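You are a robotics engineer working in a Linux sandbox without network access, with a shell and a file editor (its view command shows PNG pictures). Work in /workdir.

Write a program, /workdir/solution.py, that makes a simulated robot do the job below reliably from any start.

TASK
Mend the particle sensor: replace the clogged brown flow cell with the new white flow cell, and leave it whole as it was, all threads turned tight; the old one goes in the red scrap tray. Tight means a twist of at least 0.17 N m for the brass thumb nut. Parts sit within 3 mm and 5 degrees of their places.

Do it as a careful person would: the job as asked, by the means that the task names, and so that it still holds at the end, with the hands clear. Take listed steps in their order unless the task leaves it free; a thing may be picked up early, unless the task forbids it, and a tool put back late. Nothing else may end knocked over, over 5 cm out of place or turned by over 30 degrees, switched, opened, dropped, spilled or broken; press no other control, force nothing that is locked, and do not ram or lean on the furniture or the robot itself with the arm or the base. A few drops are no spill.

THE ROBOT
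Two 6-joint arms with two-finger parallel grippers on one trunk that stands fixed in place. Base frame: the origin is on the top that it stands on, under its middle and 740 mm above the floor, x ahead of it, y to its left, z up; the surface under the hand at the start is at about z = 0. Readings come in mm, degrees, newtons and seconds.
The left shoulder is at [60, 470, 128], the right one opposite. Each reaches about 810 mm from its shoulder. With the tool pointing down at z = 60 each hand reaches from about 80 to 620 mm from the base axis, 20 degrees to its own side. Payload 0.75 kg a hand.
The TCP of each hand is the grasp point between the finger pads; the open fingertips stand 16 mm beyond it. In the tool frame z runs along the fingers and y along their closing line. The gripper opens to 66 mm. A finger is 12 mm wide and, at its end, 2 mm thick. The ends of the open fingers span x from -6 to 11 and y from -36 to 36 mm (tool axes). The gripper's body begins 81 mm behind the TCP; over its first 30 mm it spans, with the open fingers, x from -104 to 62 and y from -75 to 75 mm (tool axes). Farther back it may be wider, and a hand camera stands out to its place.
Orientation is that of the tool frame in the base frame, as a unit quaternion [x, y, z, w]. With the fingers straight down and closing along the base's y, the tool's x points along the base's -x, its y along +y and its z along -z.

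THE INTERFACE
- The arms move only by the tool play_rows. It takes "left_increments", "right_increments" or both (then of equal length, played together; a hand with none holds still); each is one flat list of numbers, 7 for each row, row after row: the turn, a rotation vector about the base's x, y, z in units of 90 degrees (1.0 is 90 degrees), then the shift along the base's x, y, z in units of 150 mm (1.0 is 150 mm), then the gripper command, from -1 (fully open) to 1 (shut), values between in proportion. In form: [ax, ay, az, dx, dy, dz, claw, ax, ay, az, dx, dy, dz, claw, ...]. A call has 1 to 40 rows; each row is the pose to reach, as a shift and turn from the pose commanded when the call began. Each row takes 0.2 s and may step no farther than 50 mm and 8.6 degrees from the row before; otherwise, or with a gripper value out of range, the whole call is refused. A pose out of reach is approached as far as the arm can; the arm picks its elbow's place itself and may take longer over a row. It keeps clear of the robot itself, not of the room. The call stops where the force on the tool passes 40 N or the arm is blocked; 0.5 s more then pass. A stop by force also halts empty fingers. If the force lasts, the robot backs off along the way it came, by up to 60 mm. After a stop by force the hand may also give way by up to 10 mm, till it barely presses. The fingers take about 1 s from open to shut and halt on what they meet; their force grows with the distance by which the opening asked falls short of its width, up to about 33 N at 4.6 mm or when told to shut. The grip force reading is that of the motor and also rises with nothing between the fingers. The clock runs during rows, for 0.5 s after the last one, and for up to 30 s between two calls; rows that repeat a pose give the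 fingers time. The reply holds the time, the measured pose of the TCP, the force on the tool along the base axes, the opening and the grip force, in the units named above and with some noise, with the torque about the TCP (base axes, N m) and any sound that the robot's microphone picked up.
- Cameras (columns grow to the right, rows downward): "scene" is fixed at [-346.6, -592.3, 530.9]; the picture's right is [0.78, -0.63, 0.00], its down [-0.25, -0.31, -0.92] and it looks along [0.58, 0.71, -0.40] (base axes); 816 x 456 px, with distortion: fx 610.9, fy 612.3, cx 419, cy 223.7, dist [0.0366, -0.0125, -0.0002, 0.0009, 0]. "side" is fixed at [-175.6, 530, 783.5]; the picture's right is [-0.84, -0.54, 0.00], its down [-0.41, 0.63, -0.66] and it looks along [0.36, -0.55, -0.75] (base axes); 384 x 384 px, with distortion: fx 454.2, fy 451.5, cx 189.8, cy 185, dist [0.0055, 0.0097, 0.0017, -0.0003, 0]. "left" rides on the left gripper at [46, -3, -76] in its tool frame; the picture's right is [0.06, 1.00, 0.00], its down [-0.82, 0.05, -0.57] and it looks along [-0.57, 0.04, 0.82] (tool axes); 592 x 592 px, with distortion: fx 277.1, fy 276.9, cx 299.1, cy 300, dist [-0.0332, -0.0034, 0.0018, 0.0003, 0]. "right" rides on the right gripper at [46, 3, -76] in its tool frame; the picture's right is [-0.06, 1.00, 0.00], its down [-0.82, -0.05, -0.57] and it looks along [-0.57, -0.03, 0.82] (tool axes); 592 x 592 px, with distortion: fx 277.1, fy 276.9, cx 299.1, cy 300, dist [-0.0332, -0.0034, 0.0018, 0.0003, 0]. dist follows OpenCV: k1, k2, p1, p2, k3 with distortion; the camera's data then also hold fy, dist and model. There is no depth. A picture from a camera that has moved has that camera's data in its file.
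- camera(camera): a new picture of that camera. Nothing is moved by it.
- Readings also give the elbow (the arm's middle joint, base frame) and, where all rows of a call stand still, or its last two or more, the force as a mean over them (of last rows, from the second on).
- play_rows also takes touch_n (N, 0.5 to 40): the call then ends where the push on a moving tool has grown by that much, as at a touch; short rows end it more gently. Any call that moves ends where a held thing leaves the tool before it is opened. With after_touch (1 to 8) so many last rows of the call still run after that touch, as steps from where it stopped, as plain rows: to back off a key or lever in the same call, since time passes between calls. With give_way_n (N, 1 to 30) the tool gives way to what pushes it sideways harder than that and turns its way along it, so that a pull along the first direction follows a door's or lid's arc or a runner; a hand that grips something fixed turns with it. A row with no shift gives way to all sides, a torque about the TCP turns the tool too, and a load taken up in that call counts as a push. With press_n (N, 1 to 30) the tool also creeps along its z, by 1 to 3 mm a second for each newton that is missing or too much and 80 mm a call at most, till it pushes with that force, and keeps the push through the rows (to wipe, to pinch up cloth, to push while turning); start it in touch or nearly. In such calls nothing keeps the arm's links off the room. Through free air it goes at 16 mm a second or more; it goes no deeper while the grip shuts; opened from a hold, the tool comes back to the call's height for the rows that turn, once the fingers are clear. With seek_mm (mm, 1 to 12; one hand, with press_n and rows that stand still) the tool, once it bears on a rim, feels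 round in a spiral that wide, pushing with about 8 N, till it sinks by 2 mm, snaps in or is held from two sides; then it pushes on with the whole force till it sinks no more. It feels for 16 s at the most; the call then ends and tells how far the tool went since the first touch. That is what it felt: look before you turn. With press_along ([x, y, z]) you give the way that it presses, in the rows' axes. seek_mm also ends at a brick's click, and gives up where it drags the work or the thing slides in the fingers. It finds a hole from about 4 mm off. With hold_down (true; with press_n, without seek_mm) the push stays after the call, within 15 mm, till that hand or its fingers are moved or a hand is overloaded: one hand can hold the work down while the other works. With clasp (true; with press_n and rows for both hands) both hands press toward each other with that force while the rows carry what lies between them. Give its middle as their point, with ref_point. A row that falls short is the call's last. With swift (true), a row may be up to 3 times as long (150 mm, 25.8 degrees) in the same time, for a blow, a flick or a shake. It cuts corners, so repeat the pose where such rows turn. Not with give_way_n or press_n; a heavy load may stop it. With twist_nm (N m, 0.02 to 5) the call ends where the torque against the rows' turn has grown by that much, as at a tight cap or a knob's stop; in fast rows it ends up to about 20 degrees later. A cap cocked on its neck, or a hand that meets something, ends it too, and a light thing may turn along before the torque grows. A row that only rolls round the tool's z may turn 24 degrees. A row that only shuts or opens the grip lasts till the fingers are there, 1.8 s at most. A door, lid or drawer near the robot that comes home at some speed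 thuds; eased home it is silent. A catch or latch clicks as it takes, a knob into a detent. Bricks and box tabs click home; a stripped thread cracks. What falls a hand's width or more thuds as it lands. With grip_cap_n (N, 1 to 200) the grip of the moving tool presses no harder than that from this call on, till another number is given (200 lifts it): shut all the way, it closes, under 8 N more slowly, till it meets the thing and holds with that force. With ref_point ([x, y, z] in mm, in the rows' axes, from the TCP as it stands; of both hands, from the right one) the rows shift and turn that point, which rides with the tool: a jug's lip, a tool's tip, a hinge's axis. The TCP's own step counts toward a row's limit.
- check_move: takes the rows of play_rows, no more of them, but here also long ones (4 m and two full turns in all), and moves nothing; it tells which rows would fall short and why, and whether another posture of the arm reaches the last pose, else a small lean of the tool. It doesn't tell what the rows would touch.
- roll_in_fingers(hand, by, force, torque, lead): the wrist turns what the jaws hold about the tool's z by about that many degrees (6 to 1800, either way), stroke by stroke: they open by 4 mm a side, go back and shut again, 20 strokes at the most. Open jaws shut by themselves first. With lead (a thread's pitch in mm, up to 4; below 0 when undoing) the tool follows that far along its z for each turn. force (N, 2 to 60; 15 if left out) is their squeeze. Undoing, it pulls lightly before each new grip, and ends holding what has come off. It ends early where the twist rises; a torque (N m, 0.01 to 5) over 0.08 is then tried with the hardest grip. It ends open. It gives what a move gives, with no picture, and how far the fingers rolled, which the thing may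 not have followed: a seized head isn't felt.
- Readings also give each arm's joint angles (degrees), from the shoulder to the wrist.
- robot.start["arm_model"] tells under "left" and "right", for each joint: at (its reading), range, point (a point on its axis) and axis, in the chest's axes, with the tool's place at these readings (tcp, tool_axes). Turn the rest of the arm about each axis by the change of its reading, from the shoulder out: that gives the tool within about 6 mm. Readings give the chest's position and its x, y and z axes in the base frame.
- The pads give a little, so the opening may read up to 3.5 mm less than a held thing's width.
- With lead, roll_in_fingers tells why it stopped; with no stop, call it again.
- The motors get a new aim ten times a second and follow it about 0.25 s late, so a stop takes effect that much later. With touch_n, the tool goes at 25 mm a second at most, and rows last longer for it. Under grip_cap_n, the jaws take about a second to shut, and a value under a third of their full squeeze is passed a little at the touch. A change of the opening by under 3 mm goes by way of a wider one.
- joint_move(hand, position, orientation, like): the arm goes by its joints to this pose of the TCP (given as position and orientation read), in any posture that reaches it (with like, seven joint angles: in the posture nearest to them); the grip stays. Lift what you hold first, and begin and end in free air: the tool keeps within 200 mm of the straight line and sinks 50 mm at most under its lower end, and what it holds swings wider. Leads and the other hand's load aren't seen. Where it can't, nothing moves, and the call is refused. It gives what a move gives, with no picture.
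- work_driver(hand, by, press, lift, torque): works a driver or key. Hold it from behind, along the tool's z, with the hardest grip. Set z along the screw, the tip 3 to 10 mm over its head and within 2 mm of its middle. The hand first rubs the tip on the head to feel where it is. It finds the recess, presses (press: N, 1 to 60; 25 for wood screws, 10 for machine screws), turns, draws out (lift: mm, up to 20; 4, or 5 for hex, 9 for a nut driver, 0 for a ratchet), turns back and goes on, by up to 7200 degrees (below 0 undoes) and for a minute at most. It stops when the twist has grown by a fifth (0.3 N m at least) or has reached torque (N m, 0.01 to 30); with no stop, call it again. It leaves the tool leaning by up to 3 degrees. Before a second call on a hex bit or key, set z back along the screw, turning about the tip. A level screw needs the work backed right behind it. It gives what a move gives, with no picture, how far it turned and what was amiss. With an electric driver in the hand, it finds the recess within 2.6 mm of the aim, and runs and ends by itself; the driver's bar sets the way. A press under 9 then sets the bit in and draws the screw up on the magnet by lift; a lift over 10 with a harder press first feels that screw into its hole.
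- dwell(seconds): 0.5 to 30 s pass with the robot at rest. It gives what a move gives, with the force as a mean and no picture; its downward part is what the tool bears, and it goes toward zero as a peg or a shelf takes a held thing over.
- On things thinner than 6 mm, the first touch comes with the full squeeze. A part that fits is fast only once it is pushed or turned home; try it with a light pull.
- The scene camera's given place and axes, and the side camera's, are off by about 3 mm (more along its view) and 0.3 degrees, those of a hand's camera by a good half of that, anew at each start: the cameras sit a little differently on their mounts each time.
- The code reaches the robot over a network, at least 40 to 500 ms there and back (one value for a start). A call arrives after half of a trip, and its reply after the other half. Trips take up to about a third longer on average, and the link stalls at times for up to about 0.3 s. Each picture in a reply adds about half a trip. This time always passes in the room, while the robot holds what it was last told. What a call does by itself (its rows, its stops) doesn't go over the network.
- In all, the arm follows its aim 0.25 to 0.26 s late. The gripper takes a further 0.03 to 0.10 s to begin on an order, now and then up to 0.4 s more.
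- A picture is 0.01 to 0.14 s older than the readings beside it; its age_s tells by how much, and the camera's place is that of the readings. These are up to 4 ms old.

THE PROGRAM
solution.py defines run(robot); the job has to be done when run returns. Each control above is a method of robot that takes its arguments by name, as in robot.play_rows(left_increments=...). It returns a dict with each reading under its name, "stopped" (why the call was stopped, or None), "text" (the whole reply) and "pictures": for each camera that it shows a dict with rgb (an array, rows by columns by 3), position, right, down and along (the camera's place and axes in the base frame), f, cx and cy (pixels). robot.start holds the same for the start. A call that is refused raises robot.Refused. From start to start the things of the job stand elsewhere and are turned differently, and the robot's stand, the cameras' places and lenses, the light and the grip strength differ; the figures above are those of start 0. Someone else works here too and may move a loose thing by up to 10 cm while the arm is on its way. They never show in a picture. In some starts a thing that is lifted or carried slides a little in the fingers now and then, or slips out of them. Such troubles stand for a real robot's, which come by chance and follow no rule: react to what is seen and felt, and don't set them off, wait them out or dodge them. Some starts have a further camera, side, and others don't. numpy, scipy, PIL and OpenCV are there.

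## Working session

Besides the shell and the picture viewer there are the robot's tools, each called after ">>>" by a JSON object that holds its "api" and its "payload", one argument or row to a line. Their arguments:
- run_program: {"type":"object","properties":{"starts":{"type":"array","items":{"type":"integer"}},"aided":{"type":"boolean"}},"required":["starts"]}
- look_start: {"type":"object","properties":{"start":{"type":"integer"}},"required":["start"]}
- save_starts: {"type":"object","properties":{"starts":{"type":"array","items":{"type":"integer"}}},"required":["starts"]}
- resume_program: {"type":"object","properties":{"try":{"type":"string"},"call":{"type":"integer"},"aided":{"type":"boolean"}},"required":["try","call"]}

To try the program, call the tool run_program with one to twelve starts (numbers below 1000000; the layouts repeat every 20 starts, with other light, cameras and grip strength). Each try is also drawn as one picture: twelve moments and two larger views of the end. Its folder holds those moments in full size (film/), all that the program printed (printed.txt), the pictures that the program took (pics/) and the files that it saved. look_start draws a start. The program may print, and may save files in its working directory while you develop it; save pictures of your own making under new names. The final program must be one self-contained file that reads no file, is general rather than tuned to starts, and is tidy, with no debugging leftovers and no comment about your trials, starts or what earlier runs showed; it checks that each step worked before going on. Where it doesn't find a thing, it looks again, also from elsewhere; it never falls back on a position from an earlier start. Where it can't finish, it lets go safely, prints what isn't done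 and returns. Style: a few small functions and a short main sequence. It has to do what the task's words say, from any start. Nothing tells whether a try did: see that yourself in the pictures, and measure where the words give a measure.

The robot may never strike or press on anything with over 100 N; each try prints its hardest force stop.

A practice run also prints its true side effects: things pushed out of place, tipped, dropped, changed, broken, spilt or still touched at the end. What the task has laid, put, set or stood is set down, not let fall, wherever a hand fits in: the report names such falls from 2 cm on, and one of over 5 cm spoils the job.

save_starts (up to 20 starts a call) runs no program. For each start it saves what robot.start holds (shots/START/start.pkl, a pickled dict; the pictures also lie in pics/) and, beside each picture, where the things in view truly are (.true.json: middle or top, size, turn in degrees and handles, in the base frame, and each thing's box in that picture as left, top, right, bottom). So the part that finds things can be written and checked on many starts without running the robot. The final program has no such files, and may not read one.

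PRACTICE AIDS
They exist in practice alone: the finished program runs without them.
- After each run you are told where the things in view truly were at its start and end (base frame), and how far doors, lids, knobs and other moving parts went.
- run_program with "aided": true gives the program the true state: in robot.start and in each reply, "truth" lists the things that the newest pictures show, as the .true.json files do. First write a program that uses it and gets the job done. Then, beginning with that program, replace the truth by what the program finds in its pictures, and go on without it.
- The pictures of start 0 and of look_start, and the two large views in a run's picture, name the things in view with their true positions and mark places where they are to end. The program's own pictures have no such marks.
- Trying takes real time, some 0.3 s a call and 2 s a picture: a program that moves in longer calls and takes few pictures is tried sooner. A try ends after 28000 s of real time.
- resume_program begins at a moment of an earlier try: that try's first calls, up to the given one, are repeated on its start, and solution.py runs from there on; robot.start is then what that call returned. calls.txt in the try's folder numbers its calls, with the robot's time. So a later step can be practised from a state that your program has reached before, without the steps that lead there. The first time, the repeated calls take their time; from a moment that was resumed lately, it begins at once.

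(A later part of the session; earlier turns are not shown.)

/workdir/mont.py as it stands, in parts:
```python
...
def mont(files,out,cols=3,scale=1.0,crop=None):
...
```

View /workdir/runs/036_start87/film.png

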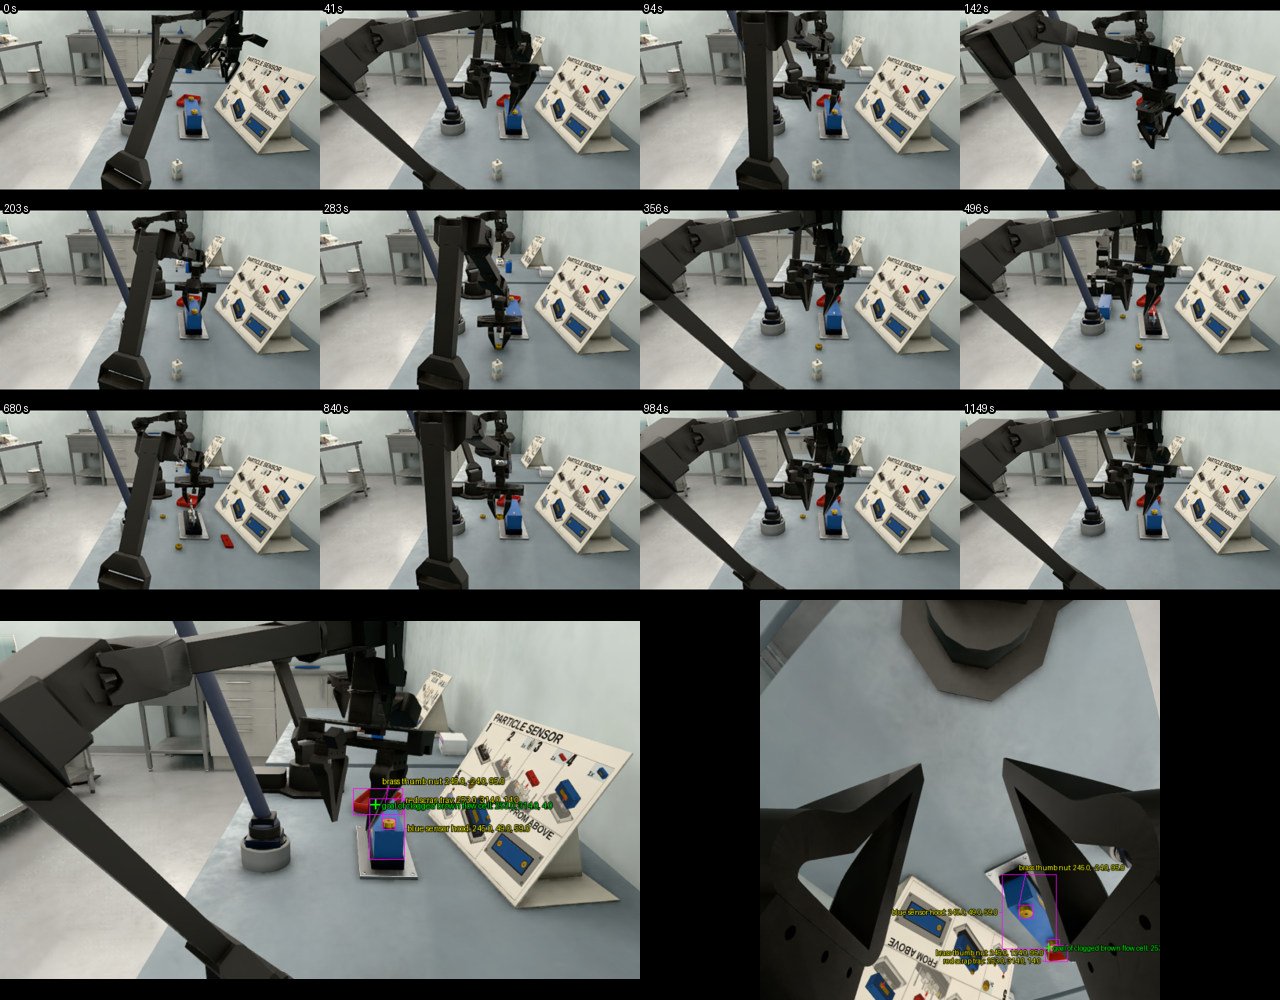

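View /workdir/runs/036_start76/film.png

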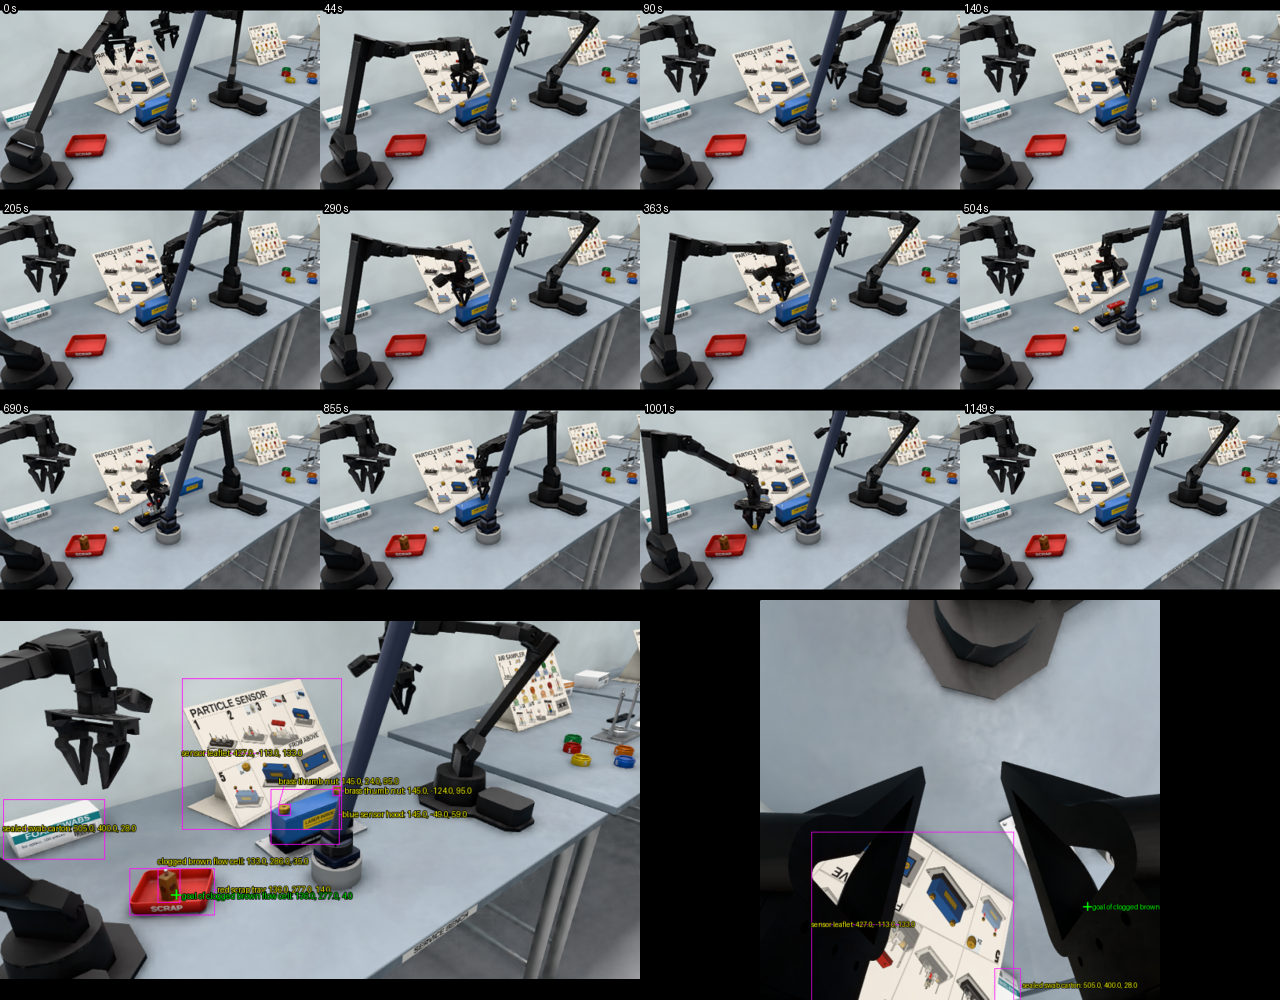

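```bash
cd /workdir && ls runs/036_start87/pics | tr '\n' ' '; echo; ls runs/036_start87/film; cat mont.py
```

```text
000_left.json 000_left.png 000_right.json 000_right.png 000_scene.json 000_scene.png 000_side.json 000_side.png 005_left.json 005_left.png 008_right.json 008_right.png 010_left.json 010_left.png 013_right.json 013_right.png 015_left.json 015_left.png 018_right.json 018_right.png 021_left.json 021_left.png 023_left.json 023_left.png 026_left.json 026_left.png 029_left.json 029_left.png 031_left.json 031_left.png 034_left.json 034_left.png 039_right.json 039_right.png 042_right.json 042_right.png 044_right.json 044_right.png 047_right.json 047_right.png 049_right.json 049_right.png 052_right.json 052_right.png 056_right.json 056_right.png 058_right.json 058_right.png 061_right.json 061_right.png 068_left.json 068_left.png 075_right.json 075_right.png 078_right.json 078_right.png 080_right.json 080_right.png 086_right.json 086_right.png 088_right.json 088_right.png 129_right.json 129_right.png 133_right.json 133_right.png 145_right.json 145_right.png 152_left.json 152_left.png 154_left.json 154_left.png 202_left.json 202_left.png 207_left.json 207_left.png 217_left.json 217_left.png 224_left.json 224_left.png 226_left.json 226_left.png 232_left.json 232_left.png 237_left.json 237_left.png 246_left.json 246_left.png 253_right.json 253_right.png 256_right.json 256_right.png 264_right.json 264_right.png 268_right.json 268_right.png 279_right.json 279_right.png 286_left.json 286_left.png 288_left.json 288_left.png 296_left.json 296_left.png 299_left.json 299_left.png 301_left.json 301_left.png 311_left.json 311_left.png 319_right.json 319_right.png 321_right.json 321_right.png 326_right.json 326_right.png 331_right.json 331_right.png 333_right.json 333_right.png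 351_right.json 351_right.png 357_right.json 357_right.png 359_right.json 359_right.png 366_right.json 366_right.png 370_right.json 370_right.png 373_right.json 373_right.png 385_right.json 385_right.png 393_left.json 393_left.png 395_left.json 395_left.png 403_left.json 403_left.png 407_left.json 407_left.png 409_left.json 409_left.png 424_left.json 424_left.png 431_right.json 431_right.png 433_right.json 433_right.png 438_right.json 438_right.png 450_right.json 450_right.png 453_right.json 453_right.png 456_right.json 456_right.png 501_right.json 501_right.png 509_left.json 509_left.png 511_left.json 511_left.png 516_left.json 516_left.png 527_left.json 527_left.png 531_left.json 531_left.png 535_left.json 535_left.png 579_left.json 579_left.png 
00_0s.png
01_41s.png
02_94s.png
03_142s.png
04_203s.png
05_283s.png
06_356s.png
07_496s.png
08_680s.png
09_840s.png
10_984s.png
11_1149s.png
import sys
from PIL import Image, ImageDraw
def mont(files,out,cols=3,scale=1.0,crop=None):
    ims=[Image.open(f).convert('RGB') for f in files]
    if crop: ims=[i.crop(crop) for i in ims]
    ims=[i.resize((int(i.width*scale),int(i.height*scale)),Image.LANCZOS) for i in ims]
    w=max(i.width for i in ims);h=max(i.height for i in ims)
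    W=Image.new('RGB',(w*min(cols,len(ims)),h*((len(ims)+cols-1)//cols)))
    for k,i in enumerate(ims):
        ImageDraw.Draw(i).text((3,3),files[k].split('/')[-1],fill=(255,0,255))
        W.paste(i,((k%cols)*w,(k//cols)*h))
    W.save(out)
if __name__=='__main__':
    import argparse
    a=argparse.ArgumentParser();a.add_argument('f',nargs='+');a.add_argument('-o',default='/workdir/v/m.png');a.add_argument('-c',type=int,default=3);a.add_argument('-s',type=float,default=1);a.add_argument('-x',default=None)
    a=a.parse_args();mont(a.f,a.o,a.c,a.s,tuple(map(int,a.x.split(','))) if a.x else None)
```

```bash
cd /workdir && cat > t45.py <<'EOF'
import glob, numpy as np, cv2
from mont import mont
out=[]
for s in range(76,88):
    fs=sorted(f for f in glob.glob(f'runs/036_start{s}/pics/*.png') if not f.split('/')[-1].startswith('000'))
    def blue(f):
        a=cv2.imread(f).astype(float)[100:420,170:430]+8
        return ((a[...,0]/a[...,1]>1.3)&(a[...,2]/a[...,1]<0.8)&(a[...,0]>60)).mean()
    def red(f):
        a=cv2.imread(f).astype(float)[230:480,220:380]+8
        return ((a[...,2]/a[...,1]>1.9)&(a[...,2]>70)).mean()
    k=max(i for i,f in enumerate(fs[:-1]) if red(f)>0.02 and blue(f)<0.12 and i<len(fs)-16)
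    out.append(fs[k]); print(s,fs[k])
out+=['runs/036_start87/pics/311_left.png','runs/036_start87/pics/509_left.png','runs/036_start87/pics/579_left.png']
mont(out,'v/m.png',5,0.75,(130,130,470,520))
EOF
python3 t45.py
```

```text
76 runs/036_start76/pics/400_right.png
77 runs/036_start77/pics/364_right.png
78 runs/036_start78/pics/361_right.png
79 runs/036_start79/pics/379_right.png
80 runs/036_start80/pics/354_left.png
81 runs/036_start81/pics/382_right.png
82 runs/036_start82/pics/369_right.png
83 runs/036_start83/pics/371_right.png
84 runs/036_start84/pics/366_right.png
85 runs/036_start85/pics/408_right.png
86 runs/036_start86/pics/361_left.png
87 runs/036_start87/pics/385_right.png
```

View /workdir/v/m.png

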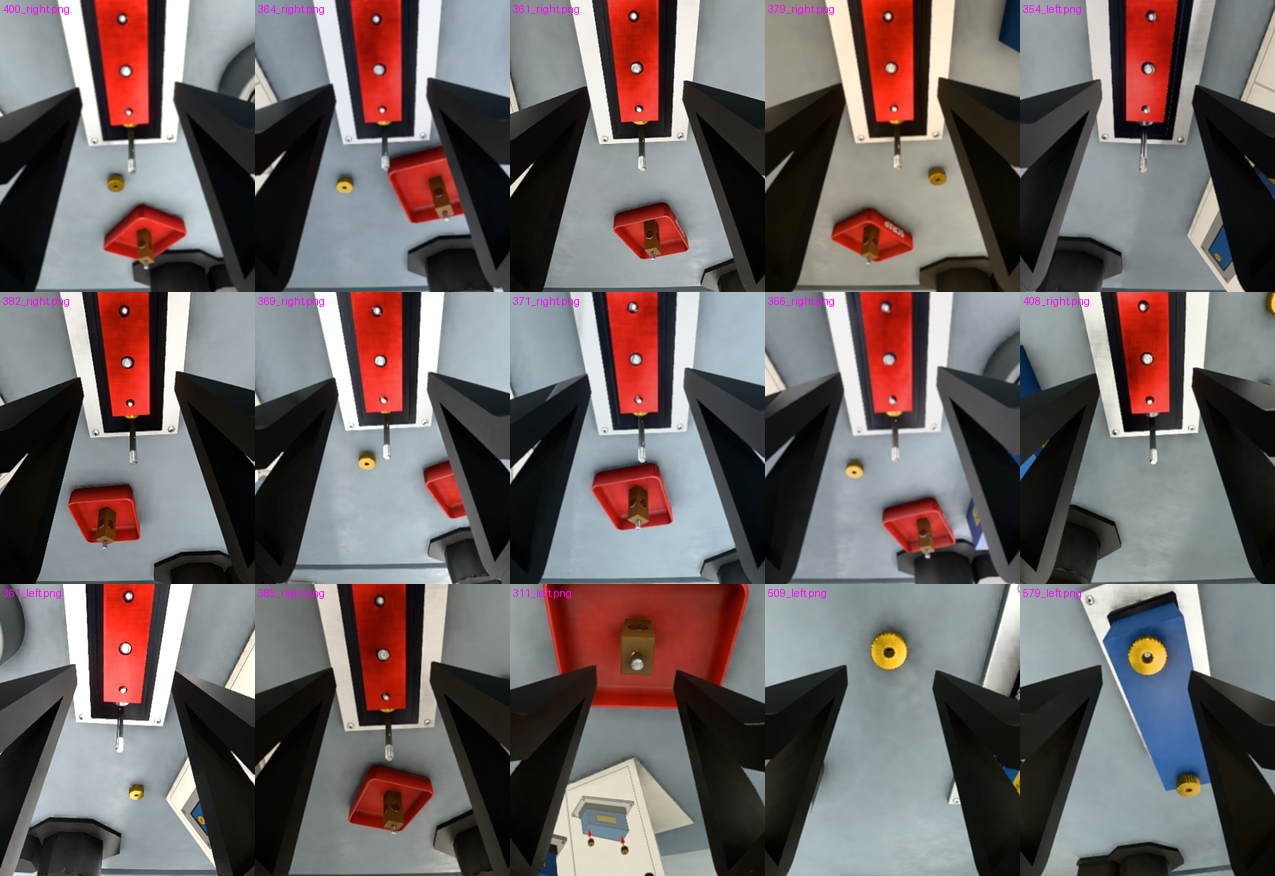

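```bash
cd /workdir && cmp solution.py runs/036_start87/solution.py && echo identical && grep -nE "^(import|from) " solution.py && cat runs/036_start*/printed.txt | sort | uniq -c
```

```text
identical
8:import copy
9:import functools
10:import itertools
12:import cv2
13:import numpy as np
14:from scipy import ndimage
15:from scipy.optimize import least_squares
16:from scipy.spatial.transform import Rotation as Rot
     12 The sensor is mended.
      2 the keeper bar slipped from the fingers; trying again
```

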